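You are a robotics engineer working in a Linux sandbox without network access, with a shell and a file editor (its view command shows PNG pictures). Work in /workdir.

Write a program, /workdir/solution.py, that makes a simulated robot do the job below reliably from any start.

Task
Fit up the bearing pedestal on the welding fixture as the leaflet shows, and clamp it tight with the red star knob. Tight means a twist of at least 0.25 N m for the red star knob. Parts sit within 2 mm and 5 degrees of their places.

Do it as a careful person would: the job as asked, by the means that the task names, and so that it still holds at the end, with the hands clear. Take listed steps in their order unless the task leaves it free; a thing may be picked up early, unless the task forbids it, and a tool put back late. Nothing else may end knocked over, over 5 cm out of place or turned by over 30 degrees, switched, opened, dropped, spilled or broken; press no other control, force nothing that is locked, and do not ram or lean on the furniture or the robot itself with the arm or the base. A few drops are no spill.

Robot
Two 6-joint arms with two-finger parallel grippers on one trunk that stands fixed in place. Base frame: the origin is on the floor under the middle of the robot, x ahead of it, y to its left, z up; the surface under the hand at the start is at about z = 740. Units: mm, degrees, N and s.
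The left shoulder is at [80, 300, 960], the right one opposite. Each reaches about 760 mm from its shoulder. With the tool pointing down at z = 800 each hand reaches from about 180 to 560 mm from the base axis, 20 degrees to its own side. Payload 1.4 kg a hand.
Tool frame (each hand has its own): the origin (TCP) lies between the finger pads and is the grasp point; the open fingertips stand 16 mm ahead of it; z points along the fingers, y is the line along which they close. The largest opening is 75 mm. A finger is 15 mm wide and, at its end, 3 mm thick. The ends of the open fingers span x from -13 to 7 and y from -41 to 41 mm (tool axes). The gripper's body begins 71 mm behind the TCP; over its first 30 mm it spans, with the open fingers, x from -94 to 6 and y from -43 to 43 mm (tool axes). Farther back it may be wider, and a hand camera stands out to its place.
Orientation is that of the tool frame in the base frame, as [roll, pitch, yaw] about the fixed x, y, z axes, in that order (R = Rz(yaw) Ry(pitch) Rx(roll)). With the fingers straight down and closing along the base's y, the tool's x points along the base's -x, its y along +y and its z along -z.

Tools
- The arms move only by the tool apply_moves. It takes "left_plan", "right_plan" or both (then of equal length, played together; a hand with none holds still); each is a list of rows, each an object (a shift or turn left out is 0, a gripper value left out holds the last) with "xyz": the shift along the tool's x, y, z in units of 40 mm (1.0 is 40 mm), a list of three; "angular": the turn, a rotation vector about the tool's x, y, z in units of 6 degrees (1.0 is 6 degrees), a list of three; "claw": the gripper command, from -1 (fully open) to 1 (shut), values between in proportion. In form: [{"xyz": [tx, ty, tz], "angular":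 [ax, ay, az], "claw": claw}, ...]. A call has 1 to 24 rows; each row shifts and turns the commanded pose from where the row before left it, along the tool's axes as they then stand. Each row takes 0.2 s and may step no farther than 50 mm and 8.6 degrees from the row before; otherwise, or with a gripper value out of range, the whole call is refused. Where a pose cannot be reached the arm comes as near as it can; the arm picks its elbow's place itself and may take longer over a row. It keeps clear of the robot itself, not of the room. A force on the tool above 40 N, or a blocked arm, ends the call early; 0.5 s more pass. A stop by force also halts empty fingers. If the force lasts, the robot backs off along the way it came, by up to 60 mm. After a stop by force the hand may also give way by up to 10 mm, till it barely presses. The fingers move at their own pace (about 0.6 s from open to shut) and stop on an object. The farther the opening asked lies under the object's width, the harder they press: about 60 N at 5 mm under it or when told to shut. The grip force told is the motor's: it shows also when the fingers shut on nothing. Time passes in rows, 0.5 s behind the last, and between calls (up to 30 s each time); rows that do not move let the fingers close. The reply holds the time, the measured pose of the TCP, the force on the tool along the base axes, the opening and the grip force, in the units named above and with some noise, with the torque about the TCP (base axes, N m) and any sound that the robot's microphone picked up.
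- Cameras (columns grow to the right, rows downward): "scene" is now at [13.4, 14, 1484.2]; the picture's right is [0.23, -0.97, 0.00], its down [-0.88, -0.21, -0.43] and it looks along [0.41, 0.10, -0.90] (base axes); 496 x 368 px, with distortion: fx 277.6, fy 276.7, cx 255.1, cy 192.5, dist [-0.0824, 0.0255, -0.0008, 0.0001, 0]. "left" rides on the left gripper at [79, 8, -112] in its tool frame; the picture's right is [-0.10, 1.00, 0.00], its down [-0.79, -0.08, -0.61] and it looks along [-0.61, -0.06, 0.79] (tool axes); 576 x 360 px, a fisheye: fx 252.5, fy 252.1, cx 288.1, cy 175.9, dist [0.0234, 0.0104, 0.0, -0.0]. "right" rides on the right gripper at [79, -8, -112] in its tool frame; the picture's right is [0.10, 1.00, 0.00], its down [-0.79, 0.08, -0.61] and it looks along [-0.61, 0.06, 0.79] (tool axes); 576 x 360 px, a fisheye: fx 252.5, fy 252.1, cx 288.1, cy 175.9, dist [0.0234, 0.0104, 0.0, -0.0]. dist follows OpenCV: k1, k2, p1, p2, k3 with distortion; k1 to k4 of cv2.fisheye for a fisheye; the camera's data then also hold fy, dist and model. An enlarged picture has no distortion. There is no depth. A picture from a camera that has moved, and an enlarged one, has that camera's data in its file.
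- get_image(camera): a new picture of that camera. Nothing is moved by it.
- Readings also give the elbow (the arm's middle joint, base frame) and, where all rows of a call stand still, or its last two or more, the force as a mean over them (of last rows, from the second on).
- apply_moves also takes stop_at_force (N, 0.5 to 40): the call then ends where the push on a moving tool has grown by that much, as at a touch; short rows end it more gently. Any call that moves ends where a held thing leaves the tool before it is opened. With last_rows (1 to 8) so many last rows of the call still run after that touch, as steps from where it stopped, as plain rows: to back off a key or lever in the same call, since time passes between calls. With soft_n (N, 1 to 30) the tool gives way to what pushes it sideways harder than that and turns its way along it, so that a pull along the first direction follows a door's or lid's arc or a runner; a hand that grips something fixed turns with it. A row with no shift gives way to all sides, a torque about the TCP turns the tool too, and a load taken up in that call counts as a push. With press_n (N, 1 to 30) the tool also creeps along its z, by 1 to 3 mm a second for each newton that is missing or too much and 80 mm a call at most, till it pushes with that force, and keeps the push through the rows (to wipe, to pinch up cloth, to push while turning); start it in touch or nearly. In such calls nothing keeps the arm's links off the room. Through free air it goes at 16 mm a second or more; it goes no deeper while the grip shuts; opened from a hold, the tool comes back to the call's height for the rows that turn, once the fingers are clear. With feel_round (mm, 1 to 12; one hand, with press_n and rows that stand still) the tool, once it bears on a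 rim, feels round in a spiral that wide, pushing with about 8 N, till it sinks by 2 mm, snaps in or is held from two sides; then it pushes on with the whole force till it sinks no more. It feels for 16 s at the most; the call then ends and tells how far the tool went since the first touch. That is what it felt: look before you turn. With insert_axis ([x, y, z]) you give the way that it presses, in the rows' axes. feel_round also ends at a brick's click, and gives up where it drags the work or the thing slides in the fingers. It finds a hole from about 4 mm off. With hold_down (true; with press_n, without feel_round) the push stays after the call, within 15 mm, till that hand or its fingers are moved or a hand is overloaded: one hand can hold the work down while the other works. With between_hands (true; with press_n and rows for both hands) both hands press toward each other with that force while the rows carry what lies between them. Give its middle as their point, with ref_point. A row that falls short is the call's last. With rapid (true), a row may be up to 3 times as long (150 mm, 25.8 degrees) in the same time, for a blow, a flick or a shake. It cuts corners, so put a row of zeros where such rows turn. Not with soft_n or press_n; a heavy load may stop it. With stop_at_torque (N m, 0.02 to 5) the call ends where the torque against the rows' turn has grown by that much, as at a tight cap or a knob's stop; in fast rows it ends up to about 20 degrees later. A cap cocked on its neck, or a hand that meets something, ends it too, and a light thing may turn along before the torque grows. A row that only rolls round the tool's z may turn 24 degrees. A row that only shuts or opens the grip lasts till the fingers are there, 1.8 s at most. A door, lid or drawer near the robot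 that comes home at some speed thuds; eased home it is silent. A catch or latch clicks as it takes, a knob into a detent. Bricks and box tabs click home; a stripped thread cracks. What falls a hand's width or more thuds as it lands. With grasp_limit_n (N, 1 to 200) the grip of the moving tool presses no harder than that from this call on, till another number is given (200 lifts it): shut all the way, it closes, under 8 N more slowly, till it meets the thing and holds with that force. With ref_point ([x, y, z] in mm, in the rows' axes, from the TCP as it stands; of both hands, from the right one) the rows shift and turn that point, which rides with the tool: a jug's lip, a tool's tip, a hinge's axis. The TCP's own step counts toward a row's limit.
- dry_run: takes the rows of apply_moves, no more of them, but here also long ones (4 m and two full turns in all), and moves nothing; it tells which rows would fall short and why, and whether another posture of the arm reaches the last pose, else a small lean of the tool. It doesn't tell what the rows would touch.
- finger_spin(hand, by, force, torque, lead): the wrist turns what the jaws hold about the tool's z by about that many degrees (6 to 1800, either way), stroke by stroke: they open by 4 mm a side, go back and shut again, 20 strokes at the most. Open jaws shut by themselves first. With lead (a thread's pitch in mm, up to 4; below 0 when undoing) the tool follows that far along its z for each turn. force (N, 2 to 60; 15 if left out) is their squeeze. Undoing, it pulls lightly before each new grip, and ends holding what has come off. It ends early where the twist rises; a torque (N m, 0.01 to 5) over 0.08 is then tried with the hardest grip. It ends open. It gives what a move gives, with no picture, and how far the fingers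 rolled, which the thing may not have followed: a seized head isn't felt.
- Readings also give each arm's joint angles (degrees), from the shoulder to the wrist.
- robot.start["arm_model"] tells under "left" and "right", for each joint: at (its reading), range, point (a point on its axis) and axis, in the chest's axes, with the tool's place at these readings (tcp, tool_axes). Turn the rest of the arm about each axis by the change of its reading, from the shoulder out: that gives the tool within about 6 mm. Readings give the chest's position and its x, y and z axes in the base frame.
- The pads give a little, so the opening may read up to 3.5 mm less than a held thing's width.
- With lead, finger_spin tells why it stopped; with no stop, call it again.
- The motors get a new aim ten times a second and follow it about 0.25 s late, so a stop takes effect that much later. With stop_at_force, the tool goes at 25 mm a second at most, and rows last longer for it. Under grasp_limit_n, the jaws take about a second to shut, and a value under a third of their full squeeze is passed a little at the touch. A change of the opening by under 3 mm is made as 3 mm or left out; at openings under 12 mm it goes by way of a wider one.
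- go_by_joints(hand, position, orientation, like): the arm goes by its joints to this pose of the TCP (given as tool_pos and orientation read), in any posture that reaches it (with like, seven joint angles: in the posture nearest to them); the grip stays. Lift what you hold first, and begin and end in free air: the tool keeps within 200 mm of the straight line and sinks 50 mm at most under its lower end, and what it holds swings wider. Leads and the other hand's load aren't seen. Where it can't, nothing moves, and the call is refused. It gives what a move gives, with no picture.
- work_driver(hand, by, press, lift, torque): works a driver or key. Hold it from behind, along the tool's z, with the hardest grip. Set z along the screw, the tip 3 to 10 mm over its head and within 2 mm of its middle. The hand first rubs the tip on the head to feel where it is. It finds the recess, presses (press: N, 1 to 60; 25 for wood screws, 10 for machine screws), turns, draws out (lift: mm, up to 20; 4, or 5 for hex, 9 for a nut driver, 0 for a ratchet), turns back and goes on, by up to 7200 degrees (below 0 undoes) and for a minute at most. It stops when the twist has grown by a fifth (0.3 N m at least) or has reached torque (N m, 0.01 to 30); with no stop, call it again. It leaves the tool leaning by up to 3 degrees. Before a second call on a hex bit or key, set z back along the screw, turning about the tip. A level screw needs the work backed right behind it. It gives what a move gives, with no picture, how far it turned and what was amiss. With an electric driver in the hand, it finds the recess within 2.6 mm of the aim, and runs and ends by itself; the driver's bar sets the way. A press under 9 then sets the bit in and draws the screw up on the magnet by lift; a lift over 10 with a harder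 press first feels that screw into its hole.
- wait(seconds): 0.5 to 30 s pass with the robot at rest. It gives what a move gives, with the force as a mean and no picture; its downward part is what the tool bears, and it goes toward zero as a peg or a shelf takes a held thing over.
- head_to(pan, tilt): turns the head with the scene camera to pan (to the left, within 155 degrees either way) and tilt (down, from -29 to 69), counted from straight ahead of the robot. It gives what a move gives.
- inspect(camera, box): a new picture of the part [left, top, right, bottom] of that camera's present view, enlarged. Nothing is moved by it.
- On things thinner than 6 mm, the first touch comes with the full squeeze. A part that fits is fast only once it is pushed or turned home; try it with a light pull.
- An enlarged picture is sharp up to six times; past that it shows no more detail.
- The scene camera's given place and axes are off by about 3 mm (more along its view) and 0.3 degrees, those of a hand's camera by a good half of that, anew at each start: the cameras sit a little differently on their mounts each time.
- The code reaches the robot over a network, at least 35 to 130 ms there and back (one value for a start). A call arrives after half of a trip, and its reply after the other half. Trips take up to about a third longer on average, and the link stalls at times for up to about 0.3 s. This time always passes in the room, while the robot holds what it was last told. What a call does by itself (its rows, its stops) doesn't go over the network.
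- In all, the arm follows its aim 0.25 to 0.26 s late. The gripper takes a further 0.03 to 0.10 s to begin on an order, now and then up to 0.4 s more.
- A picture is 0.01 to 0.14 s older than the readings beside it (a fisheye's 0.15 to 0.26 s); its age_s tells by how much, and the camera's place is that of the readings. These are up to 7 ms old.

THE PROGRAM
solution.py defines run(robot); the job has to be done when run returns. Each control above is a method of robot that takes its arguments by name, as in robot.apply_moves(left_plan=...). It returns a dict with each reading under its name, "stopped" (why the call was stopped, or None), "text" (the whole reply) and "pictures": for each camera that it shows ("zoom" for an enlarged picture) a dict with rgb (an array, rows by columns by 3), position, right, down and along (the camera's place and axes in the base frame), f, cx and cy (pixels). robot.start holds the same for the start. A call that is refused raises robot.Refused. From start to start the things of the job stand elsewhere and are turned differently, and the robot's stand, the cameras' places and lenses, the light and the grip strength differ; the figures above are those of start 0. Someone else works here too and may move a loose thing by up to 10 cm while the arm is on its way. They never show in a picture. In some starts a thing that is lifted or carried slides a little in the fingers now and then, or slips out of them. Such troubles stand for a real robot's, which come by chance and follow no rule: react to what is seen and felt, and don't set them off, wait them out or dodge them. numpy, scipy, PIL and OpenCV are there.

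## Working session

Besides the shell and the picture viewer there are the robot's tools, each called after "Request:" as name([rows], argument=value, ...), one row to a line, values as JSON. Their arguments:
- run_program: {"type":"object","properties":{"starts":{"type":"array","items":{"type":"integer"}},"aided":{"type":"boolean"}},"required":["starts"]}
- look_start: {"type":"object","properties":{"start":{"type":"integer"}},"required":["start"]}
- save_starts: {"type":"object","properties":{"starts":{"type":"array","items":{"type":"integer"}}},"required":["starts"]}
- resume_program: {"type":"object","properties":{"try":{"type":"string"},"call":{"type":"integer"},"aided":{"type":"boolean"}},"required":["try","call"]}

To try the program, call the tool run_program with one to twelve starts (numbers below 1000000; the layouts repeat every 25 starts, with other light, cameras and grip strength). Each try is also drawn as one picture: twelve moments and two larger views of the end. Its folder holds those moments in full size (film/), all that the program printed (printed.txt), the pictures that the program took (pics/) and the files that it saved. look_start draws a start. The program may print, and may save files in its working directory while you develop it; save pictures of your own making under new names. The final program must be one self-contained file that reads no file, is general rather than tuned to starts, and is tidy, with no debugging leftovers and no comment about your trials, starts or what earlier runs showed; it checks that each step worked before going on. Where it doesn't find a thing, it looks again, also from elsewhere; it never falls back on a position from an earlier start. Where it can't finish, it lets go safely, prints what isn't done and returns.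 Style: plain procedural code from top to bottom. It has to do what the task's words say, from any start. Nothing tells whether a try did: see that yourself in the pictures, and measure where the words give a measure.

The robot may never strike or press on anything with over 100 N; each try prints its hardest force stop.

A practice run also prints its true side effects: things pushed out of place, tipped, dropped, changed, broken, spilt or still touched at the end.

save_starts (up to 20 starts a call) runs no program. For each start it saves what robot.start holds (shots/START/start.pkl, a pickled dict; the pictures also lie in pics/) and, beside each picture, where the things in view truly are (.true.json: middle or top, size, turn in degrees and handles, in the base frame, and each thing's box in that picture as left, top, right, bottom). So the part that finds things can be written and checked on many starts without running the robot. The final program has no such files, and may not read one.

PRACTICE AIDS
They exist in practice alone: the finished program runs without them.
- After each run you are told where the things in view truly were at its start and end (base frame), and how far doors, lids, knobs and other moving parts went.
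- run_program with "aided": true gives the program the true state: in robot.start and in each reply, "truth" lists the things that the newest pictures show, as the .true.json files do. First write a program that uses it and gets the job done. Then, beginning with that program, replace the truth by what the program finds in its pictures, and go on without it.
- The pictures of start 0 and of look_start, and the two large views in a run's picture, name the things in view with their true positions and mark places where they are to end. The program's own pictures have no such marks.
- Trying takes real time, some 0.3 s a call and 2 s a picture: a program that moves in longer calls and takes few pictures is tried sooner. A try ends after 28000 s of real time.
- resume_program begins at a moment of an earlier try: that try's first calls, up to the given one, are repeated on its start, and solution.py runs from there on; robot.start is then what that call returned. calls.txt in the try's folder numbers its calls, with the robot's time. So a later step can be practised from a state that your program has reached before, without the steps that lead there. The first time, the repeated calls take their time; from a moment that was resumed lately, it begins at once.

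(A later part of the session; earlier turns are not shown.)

```bash
cd /workdir/dev; cat head.py geo.py edge.py
```

```text
"""Fits up the bearing pedestal on the welding fixture and clamps it with the star knob."""
import functools
import itertools

import cv2
import numpy as np
from numpy.linalg import norm
from scipy.spatial.transform import Rotation


class Setback(Exception):
    """A step did not work out, and can be tried again."""


class Impasse(Exception):
    """The job cannot go on."""


# ---------------------------------------------------------------- poses


def turn(vector):
    """Rotation matrix of a rotation vector in degrees."""
    return cv2.Rodrigues(np.radians(np.array(vector, float)))[0]


def turn_vector(R):
    return Rotation.from_matrix(R).as_rotvec(degrees=True)


def pose(p=(0, 0, 0), R=np.eye(3)):
    T = np.eye(4)
    T[:3, :3] = R
    T[:3, 3] = p
    return T


def flat_pose(x, y, z, yaw=0.0):
    return pose((x, y, z), turn((0, 0, yaw)))


def inv(T):
    return pose(-T[:3, :3].T @ T[:3, 3], T[:3, :3].T)


def carry(T, points):
    return np.asarray(points, float) @ T[:3, :3].T + T[:3, 3]


def nudged(T, step):
    """T shifted (mm) and turned (degrees) along and about its own axes."""
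    return T @ pose(step[:3], turn(step[3:]))


def shifted(T, step):
    """T shifted and turned about its origin along the outer axes."""
    return pose(T[:3, 3] + step[:3], turn(step[3:]) @ T[:3, :3])


def raised(T, height):
    return pose((0, 0, height)) @ T


def gap(A, B):
    """Shift and turn from A to B in the outer frame."""
    return np.r_[B[:3, 3] - A[:3, 3], turn_vector(B[:3, :3] @ A[:3, :3].T)]


def yaw_of(T):
    return np.degrees(np.arctan2(T[1, 0], T[0, 0]))


def lean_of(T):
    return np.degrees(np.arccos(np.clip(T[2, 2], -1, 1)))


def unit(v):
    return v / (np.linalg.norm(v, axis=-1, keepdims=True) + 1e-12)


def in_batches(work, rows):
    """The arrays that work gives for these rows, made a few hundred rows at a time to spare memory."""
    return [np.concatenate(parts) for parts in zip(*map(work, np.array_split(rows, len(rows) // 300 + 1)))]


# ---------------------------------------------------------------- cameras


def camera_pose(pic):
    u, _, vt = np.linalg.svd(np.column_stack([pic["right"], pic["down"], pic["along"]]))
    return pose(pic["position"], u @ vt)


def project(pic, P):
    """Pixels of points given in the camera's frame."""
    model = pic.get("model")
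    if model == "fisheye":
        k = pic["dist"]
        r = np.hypot(P[..., 0], P[..., 1]) + 1e-9
        a = np.arctan2(r, P[..., 2])
        scale = a * (1 + k[0] * a**2 + k[1] * a**4 + k[2] * a**6 + k[3] * a**8) / r
        x, y = P[..., 0] * scale, P[..., 1] * scale
    else:
        z = np.maximum(P[..., 2], 1e-3)
        x, y = P[..., 0] / z, P[..., 1] / z
        if model == "radial":
            k1, k2, p1, p2, k3 = pic["dist"]
            s = np.minimum(x * x + y * y, 4.0)
            g = 1 + k1 * s + k2 * s**2 + k3 * s**3
            x, y = (x * g + 2 * p1 * x * y + p2 * (s + 2 * x * x),
                    y * g + 2 * p2 * x * y + p1 * (s + 2 * y * y))
    return np.stack([pic["f"] * x + pic["cx"], pic.get("fy", pic["f"]) * y + pic["cy"]], -1)
# ---------------------------------------------------------------- solids
# A model is a list of prisms. A prism holds its edges, with the normals of the
# two faces that meet there, and a raster of its cross-section for hiding.

RASTER = 4.0


def circle(r, x=0.0, y=0.0, n=48):
    a = np.arange(n) * 2 * np.pi / n
    return np.column_stack([x + r * np.cos(a), y + r * np.sin(a)])


def oblong(w, d, x=0.0, y=0.0):
    return np.array([[-w, -d], [w, -d], [w, d], [-w, d]]) / 2 + (x, y)


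def mirrored(half):
    """Closed outline from its right half, listed from the bottom up."""
    half = np.array(half, float)
    return np.vstack([half, half[::-1] * (-1, 1)])


def prism(outline, z0, z1, holes=(), tapered=None, frame=np.eye(4), rims=(1, 1), bores=True):
    core = outline if tapered is None else tapered
    edges = []
    for k, loop in enumerate([outline] + [h[::-1] for h in holes]):
        n = len(loop)
        low = np.column_stack([loop, np.full(n, z0)])
        top = np.column_stack([loop if k else core, np.full(n, z1)])
        side = unit(np.cross(np.roll(low, -1, 0) - low, top - low))
        before = np.roll(side, 1, 0)
        up = np.tile([0.0, 0.0, 1.0], (n, 1))
        sharp = np.ones((n, 1))
        if rims[1]:
            edges.append(np.hstack([top, np.roll(top, -1, 0), side, up, sharp]))
        if k == 0 or bores:
            if rims[0]:
                edges.append(np.hstack([low, np.roll(low, -1, 0), side, -up, sharp]))
            edges.append(np.hstack([low, top, side, before, (side * before).sum(1, keepdims=True) < 0.3]))
    e = np.vstack(edges)
    R = frame[:3, :3]
    e = np.hstack([carry(frame, e[:, :3]), carry(frame, e[:, 3:6]), e[:, 6:9] @ R.T, e[:, 9:12] @ R.T, e[:, 12:]])
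    lo, hi = core.min(0), core.max(0)
    section = np.zeros(np.ceil((hi - lo) * RASTER).astype(int)[::-1] + 2, np.uint8)
    cv2.fillPoly(section, [np.round((p - lo) * RASTER).astype(np.int32) for p in [core, *holes]], 1)
    section = cv2.erode(section, np.ones((3, 3)), borderValue=0)
    return dict(edges=e, into=inv(frame), lo=np.r_[lo, z0] + 0.15, hi=np.r_[hi, z1] - 0.15, section=section)


def placed(model, T):
    """The model moved by T."""
    R = T[:3, :3]
    moved = []
    for s in model:
        e = s["edges"]
        e = np.hstack([carry(T, e[:, :3]), carry(T, e[:, 3:6]), e[:, 6:9] @ R.T, e[:, 9:12] @ R.T, e[:, 12:]])
        moved.append(dict(s, edges=e, into=s["into"] @ inv(T)))
    return moved


def edge_points(model, spacing):
    """Points about so far apart along the model's sharp edges."""
    e = np.vstack([solid["edges"] for solid in model])
    e = e[e[:, 12] > 0]
    length = norm(e[:, 3:6] - e[:, :3], axis=1)
    total = np.cumsum(length)
    at = np.arange(0, total[-1], spacing)
    k = np.searchsorted(total, at)
    return e[k, 3:6] + ((total[k] - at) / length[k])[:, None] * (e[k, :3] - e[k, 3:6])


def inside(solid, q):
    """Whether points, given in the solid's own frame, lie in its cross-section."""
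    cell = np.round((q[..., :2] - solid["lo"][:2] + 0.15) * RASTER).astype(int)
    h, w = solid["section"].shape
    return solid["section"][np.clip(cell[..., 1], 0, h - 1), np.clip(cell[..., 0], 0, w - 1)] > 0


def hidden(solids, eye, points):
    out = np.zeros(len(points), bool)
    for s in solids:
        p = carry(s["into"], points)
        d = carry(s["into"], eye) - p + 1e-9
        a, b = (s["lo"] - p) / d, (s["hi"] - p) / d
        near = np.maximum(np.minimum(a, b).max(1), 0.0)
        far = np.minimum(np.maximum(a, b).min(1), 1.0)
        k = np.flatnonzero((near < far) & ~out)
        if len(k):
            t = near[k, None] + (far - near)[k, None] * np.linspace(0, 1, 20)
            out[k] = inside(s, p[k, None] + t[..., None] * d[k, None]).any(1)
    return out


def visible_edges(pic, model, seen_as, screens=(), spacing=5.0, margin=3):
    """Points on the model's visible edges, with the edges' directions.

    seen_as is the model's pose in the camera's frame; screens are solids in that frame."""
    eye = inv(seen_as)[:3, 3]
    e = np.vstack([s["edges"] for s in model])
    view = unit(eye - (e[:, :3] + e[:, 3:6]) / 2)
    f1, f2 = (view * e[:, 6:9]).sum(1), (view * e[:, 9:12]).sum(1)
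    ids = np.flatnonzero(np.where(e[:, 12] > 0, np.maximum(f1, f2) > 0, f1 * f2 < 0))
    a, b = e[ids, :3], e[ids, 3:6]
    length = norm(project(pic, carry(seen_as, a)) - project(pic, carry(seen_as, b)), axis=1)
    total = np.cumsum(np.minimum(length, 1500))
    at = np.arange(spacing / 2, total[-1], spacing)
    k = np.searchsorted(total, at)
    part = 1 - (total[k] - at) / np.minimum(length, 1500)[k]
    points, along = a[k] + part[:, None] * (b - a)[k], unit(b - a)[k]
    P = carry(seen_as, points)
    uv = project(pic, P)
    h, w = pic["rgb"].shape[:2]
    ok = (P[:, 2] > 10) & (uv > margin).all(1) & (uv < (w - 1 - margin, h - 1 - margin)).all(1)
    ok[ok] = ~hidden(model, eye, points[ok])
    ok[ok] = ~hidden(screens, np.zeros(3), P[ok])
    return points[ok], along[ok], ids[k][ok], part[ok]


# ---------------------------------------------------------------- fitting models to pictures


def tones(pic):
    """The picture, smoothed, on a scale where dark and bright edges count alike."""
    if "tones" not in pic:
        pic["tones"] = cv2.GaussianBlur(np.sqrt(pic["rgb"] + np.float32(6)), (0, 0), 0.8)
    return pic["tones"]


def across(pic, seen_as, points, along):
    uv = project(pic, carry(seen_as, points))
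    t = unit(project(pic, carry(seen_as, points + 0.1 * along)) - uv)
    return uv, np.column_stack([-t[:, 1], t[:, 0]])


def levers(pic, seen_as, points, uv, normal):
    """How far edge points move across their edges for a step of the pose."""
    moved = [project(pic, carry(nudged(seen_as, d), points)) - uv for d in 0.01 * np.eye(6)]
    return np.column_stack([(m * normal).sum(1) * 100 for m in moved])


def worth(J):
    """Weights under which the few edge points that alone fix some part of the pose count for more."""
    own = ((J @ np.linalg.inv(J.T @ J + np.eye(6))) * J).sum(1)
    return own + 0.5 * own.mean()


def edge_profile(pic, uv, normal, reach):
    """Strength of the step in tone at each whole pixel along the normals."""
    s = np.arange(-reach - 1, reach + 2, dtype=np.float32)
    tangent = normal[:, ::-1] * (1, -1)
    total = 0
    for side in (-2, 0, 2):
        at = ((uv + side * tangent)[:, None] + s[None, :, None] * normal[:, None]).astype(np.float32)
        total = total + cv2.remap(tones(pic), at, None, cv2.INTER_LINEAR, borderMode=cv2.BORDER_REPLICATE)
    return norm(total[:, 2:] - total[:, :-2], axis=2) / 3


def nearest_edges(pic, uv, normal, reach, floor=0.35):
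    """Offset to the likeliest picture edge along each normal, and its weight."""
    g = edge_profile(pic, uv, normal, reach + 1)
    left, mid, right = g[:, :-2], g[:, 1:-1], g[:, 2:]
    s = np.arange(-reach, reach + 1)
    peak = (mid >= left) & (mid > right) & (mid > floor)
    merit = peak * mid / (mid + 3 * floor) / (1 + (s / (0.6 * reach)) ** 2)
    i, k = np.arange(len(uv)), merit.argmax(1)
    bend = np.minimum(left[i, k] - 2 * mid[i, k] + right[i, k], -1e-6)
    offset = s[k] + np.clip(0.5 * (left[i, k] - right[i, k]) / bend, -0.5, 0.5)
    return offset, peak[i, k] * mid[i, k] / (mid[i, k] + 2 * floor)


def edge_maps(pic, slack):
    """For eight directions: how surely, in per cent, an edge of that direction lies within slack pixels."""
    if "sharp maps" not in pic:
        xx, xy, yy = np.zeros((3, *pic["rgb"].shape[:2]), np.float32)
        for channel in range(3):
            t = cv2.GaussianBlur(tones(pic)[..., channel], (0, 0), 0.6)
            gx, gy = cv2.Sobel(t, -1, 1, 0) / 4, cv2.Sobel(t, -1, 0, 1) / 4
            xx, xy, yy = xx + gx * gx, xy + gx * gy, yy + gy * gy
        pic["sharp maps"] = []
        for a in np.arange(8) * np.pi / 8:
            c, s = float(np.cos(a)), float(np.sin(a))
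            power = np.maximum(c * c * xx + 2 * c * s * xy + s * s * yy, 0)
            m = np.maximum(np.sqrt(power) - 2 * np.sqrt(np.maximum(xx + yy - power, 0)) - 0.25, 0)
            pic["sharp maps"].append(np.round(250 * m / (m + 0.5)).astype(np.uint8))
    if ("maps", slack) not in pic:
        disc, around = cv2.getStructuringElement(cv2.MORPH_ELLIPSE, (2 * slack - 1,) * 2), (8 * slack + 15,) * 2
        wide = (cv2.GaussianBlur(cv2.dilate(m, disc) / np.float32(2.5), (0, 0), 0.5 * slack + 0.3) for m in pic["sharp maps"])
        pic["maps", slack] = np.array([np.round(m - 0.6 * cv2.blur(m, around)).astype(np.int8) for m in wide])
    return pic["maps", slack]


def edge_score(maps, uv, normal, weights=None):
    """For each row of pixels, how well edges with these normals lie there."""
    way = np.round(np.arctan2(normal[..., 1], normal[..., 0]) * 8 / np.pi).astype(int) % 8
    u, v = np.round(uv).astype(int).transpose(2, 0, 1)
    _, h, w = maps.shape
    seen = (u >= 0) & (u < w) & (v >= 0) & (v < h)
    return np.average(maps[way, v.clip(0, h - 1), u.clip(0, w - 1)] * seen, 1, weights) / 100


def try_steps(pic, slack, guess, steps, points, along, weights):
    """For each step from the guess: how well these edge points then lie on edges, and the pixels of a few of them."""
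    R = guess[:3, :3] @ Rotation.from_rotvec(steps[:, 3:], degrees=True).as_matrix()
    P = points @ R.transpose(0, 2, 1) + carry(guess, steps[:, :3])[:, None]
    at = project(pic, P)
    t = project(pic, P + 0.1 * along @ R.transpose(0, 2, 1)) - at
    return edge_score(edge_maps(pic, slack), at, t[..., ::-1] * (-1, 1), weights), at[:, ::10].copy()


def search(pic, model, guess, spread, screens=(), keep=3):
    """The poses near guess that best lay the model's edges on the picture's.

    spread is the guess's covariance along and about the model's axes."""
    points, along, _, _ = visible_edges(pic, model, guess, screens)
    if len(points) < 12:
        return [guess]
    points, along = points[::len(points) // 200 + 1], along[::len(points) // 200 + 1]
    uv, normal = across(pic, guess, points, along)
    root = np.linalg.cholesky(spread + 1e-8 * np.eye(6))
    wander = max(norm(project(pic, carry(nudged(guess, r), points)) - uv, axis=1).mean() for r in root.T)
    if wander < 1.5:
        return [guess]
    rng, weights = np.random.default_rng(0), worth(levers(pic, guess, points, uv, normal))
    z = rng.normal(size=(int(np.clip(200 * wander, 600, 4000)), 6)) * 1.3
    z[0] = 0
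    for slack in [s for s in (10, 6, 3) if s < wander * 0.7] + [2, 1]:
        x = z @ root.T
        score, marks = in_batches(lambda steps: try_steps(pic, slack, guess, steps, points, along, weights), x)
        order = np.argsort(0.003 * (z * z).sum(1) - score)
        best = []
        while len(order) and len(best) < 12:
            best.append(order[0])
            order = order[norm(marks[order] - marks[order[0]], axis=2).mean(1) > 1.5 * slack]
        found = [nudged(guess, x[k]) for k in best[:keep]]
        sizes = rng.choice([0.3, 0.6, 1.2], size=(len(best), 120, 1)) * min(slack / wander, 0.6)
        sizes[:, 0] = 0
        z = (z[best][:, None] + sizes * rng.normal(size=(len(best), 120, 6))).reshape(-1, 6)
    return found


def step_between(A, B):
    """The step that nudges A into B."""
    D = inv(A) @ B
    return np.r_[D[:3, 3], turn_vector(D[:3, :3])]


def refine(pics, model, start, guess, spread, screens=(), reaches=(6, 4, 3, 2, 2)):
    """Fits the model to pictures taken from one place.

    Returns its pose, the information that the edges gave on it, and the share of its edges found."""
    S, prior = start, np.linalg.inv(spread + 1e-8 * np.eye(6))
    info, share = np.zeros((6, 6)), 0.0
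    for n, reach in enumerate(reaches):
        if n % 2 == 0:
            samples = [visible_edges(pic, model, S, screens, 4.0)[:2] for pic in pics]
        rows, misses, weights = [], [], []
        for pic, (points, along) in zip(pics, samples):
            if len(points):
                uv, normal = across(pic, S, points, along)
                offset, weight = nearest_edges(pic, uv, normal, reach)
                rows.append(levers(pic, S, points, uv, normal))
                misses.append(offset)
                weights.append(weight)
        if sum(map(len, misses)) < 12:
            return S, np.zeros((6, 6)), 0.0
        J, miss, weight = np.vstack(rows), np.concatenate(misses), np.concatenate(weights)
        pull, x = step_between(S, guess), np.zeros(6)
        for _ in range(6):
            w = weight / (1 + ((miss - J @ x) / (0.3 * reach)) ** 2) * min(1.0, 12 / np.sqrt(len(miss))) * 0.5
            info = (J.T * w) @ J
            x = np.linalg.solve(info + prior, (J.T * w) @ miss + prior @ pull)
        S = nudged(S, x)
        share = np.average((weight > 0) & (np.abs(miss - J @ x) < 1.2), weights=worth(J))
    return S, info, share


def locate(pics, model, guess, spread, screens=()):
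    """Searches the first picture for the model and refines the best finds on all."""
    fits = [refine(pics, model, S, guess, spread, screens) for S in search(pics[0], model, guess, spread, screens)]
    prior = np.linalg.inv(spread + 1e-8 * np.eye(6))
    return max(fits, key=lambda f: f[2] - 0.004 * step_between(guess, f[0]) @ prior @ step_between(guess, f[0]))


def adjoint(T):
    """Turns a step in the frame T into the same step in the outer frame."""
    R, (x, y, z) = T[:3, :3], T[:3, 3]
    lever = np.radians([[0, -z, y], [z, 0, -x], [-y, x, 0]])
    return np.block([[R, lever @ R], [np.zeros((3, 3)), R]])


def spread_of(shift, angle, about=np.eye(4)):
    """Covariance of a pose that may be off by these shifts and angles in the frame about."""
    A = adjoint(about) * np.r_[np.broadcast_to(shift, 3), np.broadcast_to(angle, 3)]
    return A @ A.T
```

```bash
cd /workdir/dev; cat models.py kin.py track.py find.py
```

```text
# ---------------------------------------------------------------- the things
# Each has its origin in the middle of its underside, x along its length and z up.
# The fixture's origin lies in its top face, with y pointing away from the robot.

TABLE = 740.0
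FIXTURE_HEIGHT = 35.5
STUD_TOP = 106.8
UPRIGHT = pose(R=turn((90, 0, 0)))


def star(lobe_at, lobe, core, n=120):
    a = np.arange(n) * 2 * np.pi / n
    b = (a + np.pi / 6) % (np.pi / 3) - np.pi / 6
    chord = lobe**2 - (lobe_at * np.sin(b)) ** 2
    r = np.maximum(np.where(chord > 0, lobe_at * np.cos(b) + np.sqrt(np.abs(chord)), 0), core)
    return np.column_stack([r * np.cos(a), r * np.sin(a)])


GRID = [circle(8.3, x, y) for x in (-100, -50, 0, 50, 100) for y in (-50, 0, 50) if x or y]
FIXTURE = [prism(oblong(250, 149.6), -FIXTURE_HEIGHT, 0, GRID, bores=False, rims=(0, 1)),
           prism(circle(22.1), 0, 10), prism(circle(4.85, n=36), 10, STUD_TOP, rims=(0, 1))]
PIN = [prism(circle(7.8), 0, 16.6, rims=(1, 0)), prism(circle(12), 16.6, 26.3),
       prism(circle(6), 26.3, 39, rims=(1, 0)), prism(circle(6), 39, 44, tapered=circle(3.5), rims=(0, 1))]
FOOT = [prism(oblong(128, 58), 0, 6, [circle(7.2), circle(6.5, 50), circle(6.5, -50)]
              + [oblong(17.2, 7.2, x, y) for x in (-33, 33) for y in (-18, 18)])]
SIDE_PLATE = [prism(mirrored([(25, 5.5), (25, 0), (41, 0), (41, 5.5), (48, 5.5), (40, 53.5), (30.55, 53.5),
                              (30.55, 29.3), (23.45, 29.3), (23.45, 53.5), (13, 53.5), (13, 59)]),
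                    -3, 3, frame=UPRIGHT)]
WEB = [prism(mirrored([(14.5, 0), (14.5, 24.7), (21.5, 24.7), (21.5, 0), (29, 0), (29, 48)]), -3, 3, frame=UPRIGHT)]
TOP = [prism(oblong(80, 58), 0, 6, [circle(10.3), oblong(27.1, 7, 0, 18), oblong(27.1, 7, 0, -18)])]
BOSS = [prism(circle(9.2), 0, 0.8, [circle(6.2)], circle(10), rims=(1, 0)),
        prism(circle(10), 0.8, 5.5, [circle(5.55)], rims=(1, 0)),
        prism(circle(16.4), 5.5, 6.1, tapered=circle(17), rims=(1, 0)),
        prism(circle(17), 6.1, 20.9, [circle(5.55)], bores=False),
        prism(circle(17), 20.9, 21.5, [circle(6.2)], circle(16.4), rims=(0, 1), bores=False)]
PAD = [prism(circle(20), 0, 9.3), prism(circle(20), 9.3, 9.9, [circle(6.2)], circle(19.4), rims=(0, 1), bores=False)]
LOBES, LOBE_FACES = star(16.1, 7.2, 16.3), star(16.1, 5.7, 14.8)
KNOB = [prism(circle(10.4), 0, 0.6, [circle(6.2)], circle(11), rims=(1, 0)), prism(circle(11), 0.6, 11.8, rims=(1, 0)),
        prism(LOBE_FACES, 11.8, 13.3, tapered=LOBES, rims=(1, 0)), prism(LOBES, 13.3, 24.5),
        prism(LOBES, 24.5, 26, [circle(6.95)], LOBE_FACES, rims=(0, 1), bores=False)]
RACK = [prism(oblong(120, 180), 0, 18.8, [oblong(98.8, 7.5, 0, 23), oblong(98.8, 7.5, 0, 69),
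                                          oblong(61, 7.5, 0, -23), oblong(61, 7.5, 0, -69)], bores=False, rims=(0, 1))]
REST = [prism(oblong(100, 170), 0, 8, rims=(0, 1))] + [prism(oblong(10, 158, x), 8, 20, rims=(0, 1)) for x in (-31, 31)]
PIN_HOLDER = [prism(oblong(110, 50), 0, 22, [circle(8.7, -28.5), circle(8.7, 28.5)], bores=False)]
TIP_HOLDER = [prism(oblong(60, 60), 0, 15), prism(circle(5.5), 15, 49, tapered=circle(4))]
TRAY = [prism(oblong(100, 80), 0, 28)]

# What stands fixed on the bench with the fixture: its lugs, the welding gun and the leaning leaflets.
FITTINGS = ([prism(oblong(296, 26), -35, -22), prism(oblong(330, 80, -735, -90), -35, 120)]
            + [prism(oblong(1040, 300, -305, 338 + 12 * k), -35, 28 * k - 7) for k in range(10)])
# The plate that carries the arms, in the base frame, and the same with the berth that the hands give it.
STAND = [prism(oblong(400, 860, -38), 845, 868)]
STAND_BERTH = [prism(oblong(456, 900, -38), 845, 875)]

# Colours as log red/green, log green/blue and log brightness against the table, with their spread.
BLACK = (-0.02, -0.07, -0.95), (0.10, 0.10, 0.30)
STEEL = (-0.06, -0.09, -0.45), (0.05, 0.06, 0.40)
GREY = (-0.02, -0.04, -0.80), (0.06, 0.07, 0.55)
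WOOD = (0.15, 0.22, -0.10), (0.07, 0.09, 0.40)
BRASS = (0.23, 0.85, -0.45), (0.13, 0.35, 1.00)
COPPER = (0.45, 0.38, -0.50), (0.15, 0.17, 0.80)
RED = (0.75, 0.03, -0.70), (0.22, 0.13, 0.60)
YELLOW = (0.17, 1.05, 0.10), (0.12, 0.35, 0.60)

# Name: model, colour, and the turn about z after which it looks the same (0 if it is round).
THINGS = {
    "fixture": (FIXTURE, BLACK, 180), "rack": (RACK, WOOD, 360), "rest": (REST, STEEL, 360),
    "pin holder": (PIN_HOLDER, WOOD, 180), "tip holder": (TIP_HOLDER, WOOD, 90), "tray": (TRAY, YELLOW, 180),
    "first pin": (PIN, BRASS, 0), "second pin": (PIN, BRASS, 0), "foot plate": (FOOT, STEEL, 180),
    "first side plate": (SIDE_PLATE, STEEL, 180), "second side plate": (SIDE_PLATE, STEEL, 180),
    "first web": (WEB, STEEL, 180), "second web": (WEB, STEEL, 180), "top plate": (TOP, STEEL, 180),
    "boss": (BOSS, GREY, 0), "pad": (PAD, COPPER, 0), "knob": (KNOB, RED, 60),
}
MODEL, COLOUR, PERIOD = ({name: row[k] for name, row in THINGS.items()} for k in range(3))

# The ways in which each part can lie on a level top, upright first, and those in which a plate can lean on something.
FLAT, ROLLED, TURNED_OVER = np.eye(4), pose(R=turn((90, 0, 0))), pose(R=turn((180, 0, 0)))
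PIN_ATTITUDES = [pose(R=turn((angle, 0, 0))) for angle in (0, 75, 90)]
ATTITUDES = {
    "first pin": PIN_ATTITUDES, "second pin": PIN_ATTITUDES, "foot plate": [FLAT], "top plate": [FLAT],
    "first side plate": [FLAT, ROLLED], "second side plate": [FLAT, ROLLED], "first web": [FLAT, ROLLED],
    "second web": [FLAT, ROLLED], "boss": [FLAT, ROLLED, TURNED_OVER], "pad": [FLAT, ROLLED],
    "knob": [FLAT, pose(R=turn((51, 0, 0))), pose(R=turn((45, 0, 0)) @ turn((0, 0, 30))), ROLLED, TURNED_OVER],
}
LEANS = [pose(R=turn(angle * np.r_[axis, 0])) for axis in circle(1, n=8) for angle in (12, 25, 40, 55, 72)]

# Where the plates wait, in their holders' frames.
HOMES = {
    "rack": {"first side plate": pose((0, 69, 5)), "second side plate": pose((0, 23, 5)),
             "first web": pose((0, -23, 5)), "second web": pose((0, -69, 5))},
    "rest": {"foot plate": pose((0, -48, 20)), "top plate": pose((0, 48, 20))},
}

# The leaflet's steps in their order, with each part's seat in the fixture's frame.
SEATS = {
    "first pin": pose((-50, 0, -16.6)), "second pin": pose((50, 0, -16.6)), "foot plate": pose((0, 0, 10)),
    "first side plate": pose((0, 18, 10.5)), "second side plate": pose((0, -18, 10.5)),
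    "first web": flat_pose(-27, 0, 16, 90), "second web": flat_pose(27, 0, 16, 90),
    "top plate": pose((0, 0, 64)), "boss": pose((0, 0, 64.7)), "pad": pose((0, 0, 86.5)), "knob": pose((0, 0, 96.4)),
}
# ---------------------------------------------------------------- the arms

SIDE = {"left": 1.0, "right": -1.0}
OTHER = {"left": "right", "right": "left"}
UPPER_ARM, FOREARM, ELBOW_BEND, WRIST_LINK = 264.0, 252.2, 13.74, 74.0
WRIST_TO_TCP = np.array([44.0, 0.0, 166.7])
JOINT_LOW = np.array([-148.0, -88.0, 2.0, -88.0, 2.0, -118.0])
JOINT_HIGH = np.array([173.0, 118.0, 175.0, 88.0, 178.0, 118.0])
DOWN = np.diag([-1.0, 1.0, -1.0])


def tool_pose(p, yaw=0.0, tilt=0.0):
    """Fingers down and closing level, swung by tilt towards the heading yaw."""
    return pose(p, turn((0, 0, yaw)) @ turn((0, -tilt, 0)) @ DOWN)


def tipped(hand, T, angle):
    """Poses (..., 4, 4) tipped about their origins, so that what points down swings away from the shoulder."""
    out = T[..., :3, 3] - (60.0, 300.0 * SIDE[hand], 0.0)
    turns = unit(np.cross(out, (0, 0, 1))) * np.asarray(angle)[..., None]
    R = Rotation.from_rotvec(turns.reshape(-1, 3), degrees=True).as_matrix().reshape(*turns.shape, 3)
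    T = np.array(np.broadcast_to(T, (*turns.shape[:-1], 4, 4)))
    T[..., :3, :3] = R @ T[..., :3, :3]
    return T


def joints_for(hand, T, offsets=0.0):
    """Joint readings for tool poses (..., 4, 4), and how many degrees they keep from their limits."""
    R, side = T[..., :3, :3], SIDE[hand]
    wrist = T[..., :3, 3] - R @ WRIST_TO_TCP - (60.0, 300.0 * side, 960.0)
    swing = np.arctan2(wrist[..., 1], wrist[..., 0])
    out = np.stack([np.cos(swing), np.sin(swing), 0 * swing], -1)
    left = np.stack([-np.sin(swing), np.cos(swing), 0 * swing], -1)
    z = R[..., 2]
    pitch = np.pi - np.arctan2((z * out).sum(-1), -z[..., 2])
    lean = np.arcsin(np.clip((z * left).sum(-1), -1, 1))
    roll = np.arctan2(-(R[..., 0] * left).sum(-1), (R[..., 1] * left).sum(-1))
    r = np.hypot(wrist[..., 0], wrist[..., 1]) - 20.0 - WRIST_LINK * np.sin(pitch)
    h = wrist[..., 2] - WRIST_LINK * np.cos(pitch)
    c = (r * r + h * h - UPPER_ARM**2 - FOREARM**2) / (2 * UPPER_ARM * FOREARM)
    bend = np.arccos(np.clip(c, -1, 0.985))
    shoulder = np.arctan2(r, h) - np.arctan2(FOREARM * np.sin(bend), UPPER_ARM + FOREARM * np.cos(bend))
    q = np.degrees(np.stack([-side * swing, shoulder, bend, pitch - shoulder - bend, side * lean, side * roll], -1))
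    q += np.subtract((0, 0, ELBOW_BEND, -ELBOW_BEND, 90, 0), offsets)
    stretch = np.degrees(bend) - 21 - 200 * np.maximum(c - 0.985, 0)
    # A hand that is rolled sideways meets the forearm before the wrist reaches its end.
    fold = JOINT_HIGH[3] - np.interp(np.abs(q[..., 5]), (50, 65), (0, 10)) - q[..., 3]
    return q, np.min([np.minimum(q - JOINT_LOW, JOINT_HIGH - q).min(-1), stretch, fold], 0)


def tool_at(hand, q):
    """The tool's pose at these joint angles."""
    side = SIDE[hand]
    links = [((60, 300 * side, 960), (0, 0, -side), q[0]), ((20, 0, 0), (0, 1, 0), q[1]),
             ((0, 0, UPPER_ARM), (0, 1, 0), q[2] - ELBOW_BEND), ((0, 0, FOREARM), (0, 1, 0), q[3] + ELBOW_BEND),
             ((0, 0, WRIST_LINK), (-side, 0, 0), q[4] - 90), ((0, 0, 0), (0, 0, -side), q[5])]
    T = np.eye(4)
    for shift, axis, angle in links:
        T = T @ pose(shift, turn(np.multiply(axis, angle)))
    return T @ pose(WRIST_TO_TCP)


# ---------------------------------------------------------------- the gripper, in the tool's frame

# Sections of a finger from its tip back: z, the span in x, and the span in y outside the opening.
FINGER = np.array([[16, -4.2, 6.1, 0.0, 2.7], [12, -7.7, 6.4, 0.0, 3.3], [2, -16.5, 6.6, 0.0, 5.0],
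                   [-10, -27.8, 6.4, 0.8, 7.2], [-25, -40.9, 6.8, 1.6, 12.9], [-42, -56.1, 6.9, 2.6, 20.0],
                   [-56, -92.0, 8.0, 3.0, 25.0]])
# Boxes round the carriage, the body, the camera's stalk, the camera and the wrist: x, y and z spans.
HAND_BOXES = [((-96, 11), (-63, 63), (-87, -56)), ((-75, -13), (-31, 31), (-150, -87)),
              ((-13, 70), (-14, 14), (-126, -110)), ((69, 97), (-22, 22), (-131, -102)),
              ((-135, 0), (-50, 50), (-240, -150))]
CARRIAGE = [prism(oblong(103, 124, -42.5), -85, -58)]


def fingers(opening):
    solids = []
    for side in (1, -1):
        cuts = [np.column_stack([[x0, x1, x1, x0], side * (opening / 2 + np.array([y0, y0, y1, y1]))])[::side]
                for _, x0, x1, y0, y1 in FINGER]
        solids += [prism(cuts[k + 1], FINGER[k + 1, 0], FINGER[k, 0], tapered=cuts[k], rims=(0, k == 0))
                   for k in range(len(cuts) - 1)]
    return solids


def finger_section(z):
    return [np.interp(-z, -FINGER[:, 0], column) for column in FINGER.T[1:]]


@functools.cache
def hand_points(opening):
    """Points all over the gripper, for testing what it would touch."""
    points = []
    for z in np.arange(16, -57, -4):
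        x0, x1, y0, y1 = finger_section(z)
        points += [(x, side * (opening / 2 + y), z)
                   for x in np.linspace(x0, x1, int((x1 - x0) / 8) + 3) for y in (y0, y1) for side in (1, -1)]
    for box, spacing in zip(HAND_BOXES, (7.5, 12, 10, 10, 25)):
        axes = [np.linspace(a, b, int((b - a) / spacing) + 2) for a, b in box]
        block = np.stack(np.meshgrid(*axes), -1).reshape(-1, 3)
        points += list(block[((block == block.min(0)) | (block == block.max(0)))[:, [0, 2]].any(1)])
    return np.array(points, np.float32)
# ---------------------------------------------------------------- keeping track
# One Kalman filter holds where the things are and how each arm's readings err: the set of its
# base, the offsets of its joints, and a small rest that changes as it moves. The fixture, as
# the scene camera first shows it, defines the frame.

BASE_DOUBT = [9, 7, 5, 0.7, 0.7, 0.9]
JOINT_DOUBT = [0.8, 0.8, 1.0, 2.5, 2.5, 3.0]
REST_DOUBT = np.array([0.8, 0.8, 0.8, 0.2, 0.2, 0.2])
BACKLASH = np.array([0.155, 0.05, 0.015, 0.03, 0.1, 0.055])
FIT_DOUBT = np.diag([0.12, 0.12, 0.12, 0.08, 0.08, 0.08]) ** 2
SLOT = {hand: slice(18 * k, 18 * k + 18) for k, hand in enumerate(SIDE)}
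SLOT.update({name: slice(36 + 6 * k, 42 + 6 * k) for k, name in enumerate(THINGS)})

arms = {}
where = {}
last_seen = {}
doubt = np.zeros((36 + 6 * len(THINGS),) * 2)


def set_doubt(name, spread):
    doubt[SLOT[name]] = doubt[:, SLOT[name]] = 0
    doubt[SLOT[name], SLOT[name]] = spread


def roundly(name, spread):
    """The covariance without the turn that does not show on a round thing."""
    keep = np.r_[np.ones(5), PERIOD[name] > 0]
    return spread * np.outer(keep, keep)


def believe(name, T, spread):
    """Notes a thing's pose: in the tool's frame while a hand holds it."""
    where[name] = T
    set_doubt(name, roundly(name, spread))


def forget(name):
    """Notes that a part is no longer where it was thought to be."""
    last_seen[name] = middle_of(name, place_of(name))
    del where[name]
    for arm in arms.values():
        if arm["holds"] == name:
            arm["holds"] = None


def reading_in(reply, hand):
    return pose(reply[hand + "_tool_pos"], Rotation.from_euler("xyz", reply[hand + "_orientation"], degrees=True).as_matrix())


def begin_tracking(start):
    where.clear()
    for hand in SIDE:
        reading = reading_in(start, hand)
        mount = inv(reading) @ camera_pose(start["pictures"][hand])
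        arms[hand] = dict(joints=joints_for(hand, reading)[0], error=np.zeros(18), mount=mount,
                          lens=start["pictures"][hand], holds=None, parked=False, aim=None, slack=np.zeros(6))
        set_doubt(hand, np.diag(np.r_[BASE_DOUBT, JOINT_DOUBT, REST_DOUBT]) ** 2)
    take_in(start)


def take_in(reply, ways=None):
    """Notes a reply's readings; ways holds the joint readings that a hand was led through."""
    for hand, arm in arms.items():
        q = joints_for(hand, reading_in(reply, hand))[0]
        way = (ways or {}).get(hand, [q])
        for step in np.diff([arm["joints"], *(way + (q - way[-1]))], axis=0):
            arm["slack"] = np.clip(arm["slack"] - step, -BACKLASH, BACKLASH)
        kept = np.exp(-norm(q - arm["joints"]) / 40 - 0.03)
        rest = slice(SLOT[hand].stop - 6, SLOT[hand].stop)
        arm["error"][12:] *= kept
        doubt[rest] *= kept
        doubt[:, rest] *= kept
        doubt[rest, rest] += np.diag((1 - kept**2) * REST_DOUBT**2)
        arm.update(joints=q, opening=reply[hand + "_opening"], torque=np.array(reply[hand + "_torque"]),
                   force=np.array(reply.get(hand + "_mean force", reply[hand + "_ft_force"])))


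def base_error(hand, error):
    shoulder = pose((60, 300 * SIDE[hand], 960))
    return nudged(shoulder, error[:6]) @ inv(shoulder)


def true_tool(hand, q=None, error=None):
    """Where the tool truly is at these joint readings; by default at the present ones."""
    q = arms[hand]["joints"] + arms[hand]["slack"] if q is None else q
    error = arms[hand]["error"] if error is None else error
    return nudged(base_error(hand, error) @ tool_at(hand, q + error[6:12]), error[12:])


def joints_to_reach(hand, T):
    """Joint readings that truly bring the tool to these poses, and their room to the limits."""
    error = arms[hand]["error"]
    return joints_for(hand, inv(base_error(hand, error)) @ T @ inv(nudged(np.eye(4), error[12:])), error[6:12])


def true_camera(hand, error=None):
    return true_tool(hand, error=error) @ arms[hand]["mount"]


def place_of(name):
    for hand, arm in arms.items():
        if arm["holds"] == name:
            return true_tool(hand) @ where[name]
    return where[name]


def outline_of(name, T, margin=0.0):
    P = carry(T, np.vstack([corners_of(solid) for solid in MODEL[name]]))
    return np.vstack([P + d for d in margin * np.vstack([np.eye(3), -np.eye(3)])])


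def middle_of(name, T):
    P = outline_of(name, FLAT)
    return carry(T, (P.min(0) + P.max(0)) / 2)


def solids_except(*names):
    return [solid for name in where if name not in names for solid in placed(MODEL[name], place_of(name))]


def fittings():
    return placed(FITTINGS, where["fixture"]) if "fixture" in where else []


def screens_for(name, eye):
    """Everything that may hide a thing, in the frame of a camera."""
    hands = [solid for hand, arm in arms.items() if not arm["parked"]
             for solid in placed(fingers(arm["opening"]) + CARRIAGE, true_tool(hand))]
    return placed(solids_except(name) + hands + STAND, inv(eye))


def shown(hand, name, eye, screens):
    """The part of a thing's edges that a hand's camera would see from there."""
    seen_as = inv(eye) @ place_of(name)
    free, whole = (len(visible_edges(arms[hand]["lens"], MODEL[name], seen_as, s, margin=m)[0])
                   for s, m in ((screens, 3), ((), -1000)))
    return free / max(whole, 1)


def observe(hand, name, pics, upset=None, least=0.5):
    """Fits a thing in a hand camera's pictures and updates the filter. Tells whether it is there; None if hidden.

    upset is the covariance of a move that it may have made unseen, and least the share of its edges that must show."""
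    arm, eye = arms[hand], true_camera(hand)
    guess, screens = inv(eye) @ place_of(name), screens_for(name, eye)
    if shown(hand, name, eye, screens) < 0.15:
        return None
    H = np.zeros((6, len(doubt)))
    H[:, SLOT[name]] = np.eye(6)
    if arm["holds"] != name:
        H[:, SLOT[hand]] = np.transpose([100 * step_between(guess, inv(true_camera(hand, arm["error"] + d)) @ where[name])
                                         for d in 0.01 * np.eye(18)])
    spread, moved = H @ doubt @ H.T + FIT_DOUBT, np.zeros((6, 6))
    seen_as, info, share = locate(pics, MODEL[name], guess, spread, screens)
    for scale, fair in ((1, 1.0), (4, 0.68)):
        if upset is not None and share < fair:
            again = locate(pics, MODEL[name], guess, spread + scale * roundly(name, upset), screens)
            if again[2] > share + 0.02 * scale:
                (seen_as, info, share), moved = again, scale * roundly(name, upset)
    say('  see', hand, name, round(share, 2), step_between(guess, seen_as), 'UP' * int(moved.any()), hush=len(pics) < 2)
    if share < least:
        return False
    spread += moved
    doubt[SLOT[name], SLOT[name]] += moved
    gain = doubt @ H.T @ np.linalg.inv(spread)
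    change = gain @ step_between(guess, seen_as)
    doubt[:] -= gain @ (spread - np.linalg.inv(np.linalg.inv(spread) + info)) @ gain.T
    for other in arms:
        arms[other]["error"] += change[SLOT[other]]
    for other in where:
        where[other] = nudged(where[other], change[SLOT[other]])
    return True
# ---------------------------------------------------------------- finding things on the table


def corners_of(solid):
    return solid["edges"][:, :6].reshape(-1, 3)


def size_of(model):
    return np.ptp(np.vstack([corners_of(solid) for solid in model]), axis=0).max()


def stitched(tiles, f=900.0):
    """Enlarged pictures from one place, joined into one."""
    rims = np.array([[(u - t["cx"]) / t["f"], (v - t["cy"]) / t["f"]]
                     for t in tiles for u, v in ((0, 0), t["rgb"].shape[1::-1])]) * f
    low, size = rims.min(0), np.ptp(rims, axis=0).astype(int)
    rgb = np.zeros((size[1], size[0], 3), np.uint8)
    for t in tiles:
        k = f / t["f"]
        shift = np.array([[k, 0, -k * t["cx"] - low[0]], [0, k, -k * t["cy"] - low[1]]])
        cv2.warpAffine(t["rgb"], shift, tuple(size), rgb, cv2.INTER_LINEAR, cv2.BORDER_TRANSPARENT)
    return dict(rgb=rgb, f=f, cx=-low[0], cy=-low[1])


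def likeness(pic, colour):
    """How much each pixel looks like that colour, taking the commonest one for the table's grey."""
    if "hues" not in pic:
        filled = pic["rgb"].any(2)
        logs = (np.log(channel + np.float32(4)) for channel in cv2.split(cv2.blur(pic["rgb"], (3, 3))))
        red, green, blue = (log - np.median(log[filled]) for log in logs)
        pic["hues"] = red - green, green - blue, green
    return np.exp(-0.5 * sum(((hue - mean) / spread) ** 2 for hue, mean, spread in zip(pic["hues"], *colour)))


def uncovered(pic, screens):
    """Mask of the pixels that these solids, given in the camera's frame, leave free."""
    free = np.ones(pic["rgb"].shape[:2], np.uint8)
    for P in map(corners_of, screens):
        if P[:, 2].min() > 10:
            cv2.fillConvexPoly(free, cv2.convexHull(np.round(project(pic, P)).astype(np.int32)), 0)
    return free


def height_at(heights, P):
    i, j = ((P[..., k] - MAP_CORNER[k] + 0.5).astype(int).clip(0, MAP_SIZE[k] - 1) for k in (0, 1))
    return heights[i, j]


def centred(model, attitude):
    """The model's pose in that attitude with its middle over the origin and its lowest point at height 0."""
    corners = np.vstack([corners_of(solid) for solid in model])
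    x, y, _ = carry(attitude, (corners.min(0) + corners.max(0)) / 2)
    return pose((-x, -y, -carry(attitude, corners)[:, 2].min())) @ attitude


def settled(points, spots, heights, slack):
    """Lets a body down on the map at each spot. Gives its places, and whether it is borne on all sides of its middle."""
    gaps = points[:, 2] - height_at(heights, spots[:, None] + points[:, :2])
    level = np.maximum(-gaps.min(1), TABLE)
    borne = (gaps + level[:, None] < slack).astype(np.float32) @ (points[:, :2] @ circle(1, n=8).T > -4).astype(np.float32)
    return np.column_stack([spots, level]), borne.all(1)


def likely_spots(pic, eye, colour, size, step, area, heights, free):
    """The places in an area where the picture shows edges or that colour."""
    x, y = np.meshgrid(np.arange(*area[0], step), np.arange(*area[1], step))
    P = np.dstack([x, y, x])
    P[..., 2] = height_at(heights, P) + 10
    at = project(pic, carry(inv(eye), P)).astype(np.float32)
    signs = (likeness(pic, colour) + edge_maps(pic, 3).max(0).clip(0) / np.float32(200)) * free
    patch = cv2.GaussianBlur(cv2.remap(signs, at, None, cv2.INTER_LINEAR), (0, 0), size / step / 5).ravel()
    best = np.argsort(-patch)[:8000]
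    return P.reshape(-1, 3)[best[patch[best] > 0.02], :2]


def try_shifts(pic, maps, tint, points, normal, shifts):
    """For each shift of these edge points in the camera's frame: how well they fit, and the tint between them."""
    at = project(pic, points + shifts[:, None])
    u, v = at.mean(1).astype(int).clip(0, np.array(tint.shape[::-1]) - 1).T
    return edge_score(maps, at, normal) + 0.15 * tint[v, u], tint[v, u]


def distinct(finds, size, count):
    """So many of the best finds, each a tuple from its merit to its pose, that differ clearly from one another."""
    kept = []
    for find in sorted(finds, key=lambda find: -find[0]):
        if len(kept) < count and all(norm(gap(find[-1], other[-1]) / np.repeat((size / 4, 20), 3)) > 1 for other in kept):
            kept.append(find)
    return kept


def find(pic, eye, model, colour, period, attitudes, area, heights, screens, free):
    """Fits of a model that rests on the map within an area, the best first: each with its merit and its pose."""
    size = size_of(model)
    step = np.clip(size / 22, 2, 6)
    spots = likely_spots(pic, eye, colour, size, step, area, heights, free)
    maps, tint = edge_maps(pic, round(step)) * (free > 0), cv2.GaussianBlur(likeness(pic, colour) * free, (0, 0), size / 6)
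    span = norm(eye[:3, 3] - (*np.mean(area, 1), TABLE)) * min(size / 60, 1)
    guesses, body = [], edge_points(model, size / 12)
    for attitude in attitudes:
        level, found = abs(attitude[2, 2]) > 0.999, []
        for yaw in np.arange(0, max(period, 1) if level else 360, np.degrees(2.5 * step / size)):
            lying = flat_pose(0, 0, 0, yaw) @ centred(model, attitude)
            places, borne = in_batches(lambda some: settled(carry(lying, body), some, heights, size / 14), spots)
            places = places[borne]
            districts = np.round((places[:, :2] - np.mean(area, 1)) / span) @ (100, 1)
            for here in (places[districts == district] for district in np.unique(districts)):
                seen_as = inv(eye) @ pose(here.mean(0)) @ lying
                points, along = (a[::len(a) // 70 + 1] for a in visible_edges(pic, model, seen_as, (), size / 25, -999)[:2])
                shifts, normal = (here - here.mean(0)) @ eye[:3, :3], across(pic, seen_as, points, along)[1]
                score, strength = in_batches(lambda some: try_shifts(pic, maps, tint, carry(seen_as, points), normal, some), shifts)
                found.append((score.max(), strength[score.argmax()], pose(here[score.argmax()]) @ lying))
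        guesses += distinct(found, size, 4 if len(attitudes) < 9 else 2)
    fits = []
    for _, strength, T in sorted(guesses, key=lambda guess: -guess[0])[:25]:
        tilt = 0.3 if len(attitudes) == 1 else 5
        spread = spread_of((step, step, 1 + tilt / 4), (tilt, tilt, 4), pose(np.mean(body, 0), T[:3, :3].T))
        seen_as, _, share = locate([pic], model, inv(eye) @ T, spread, screens)
        fits.append((share + 0.5 * min(strength, 0.3), eye @ seen_as))
    return sorted(fits, key=lambda fit: -fit[0])
```

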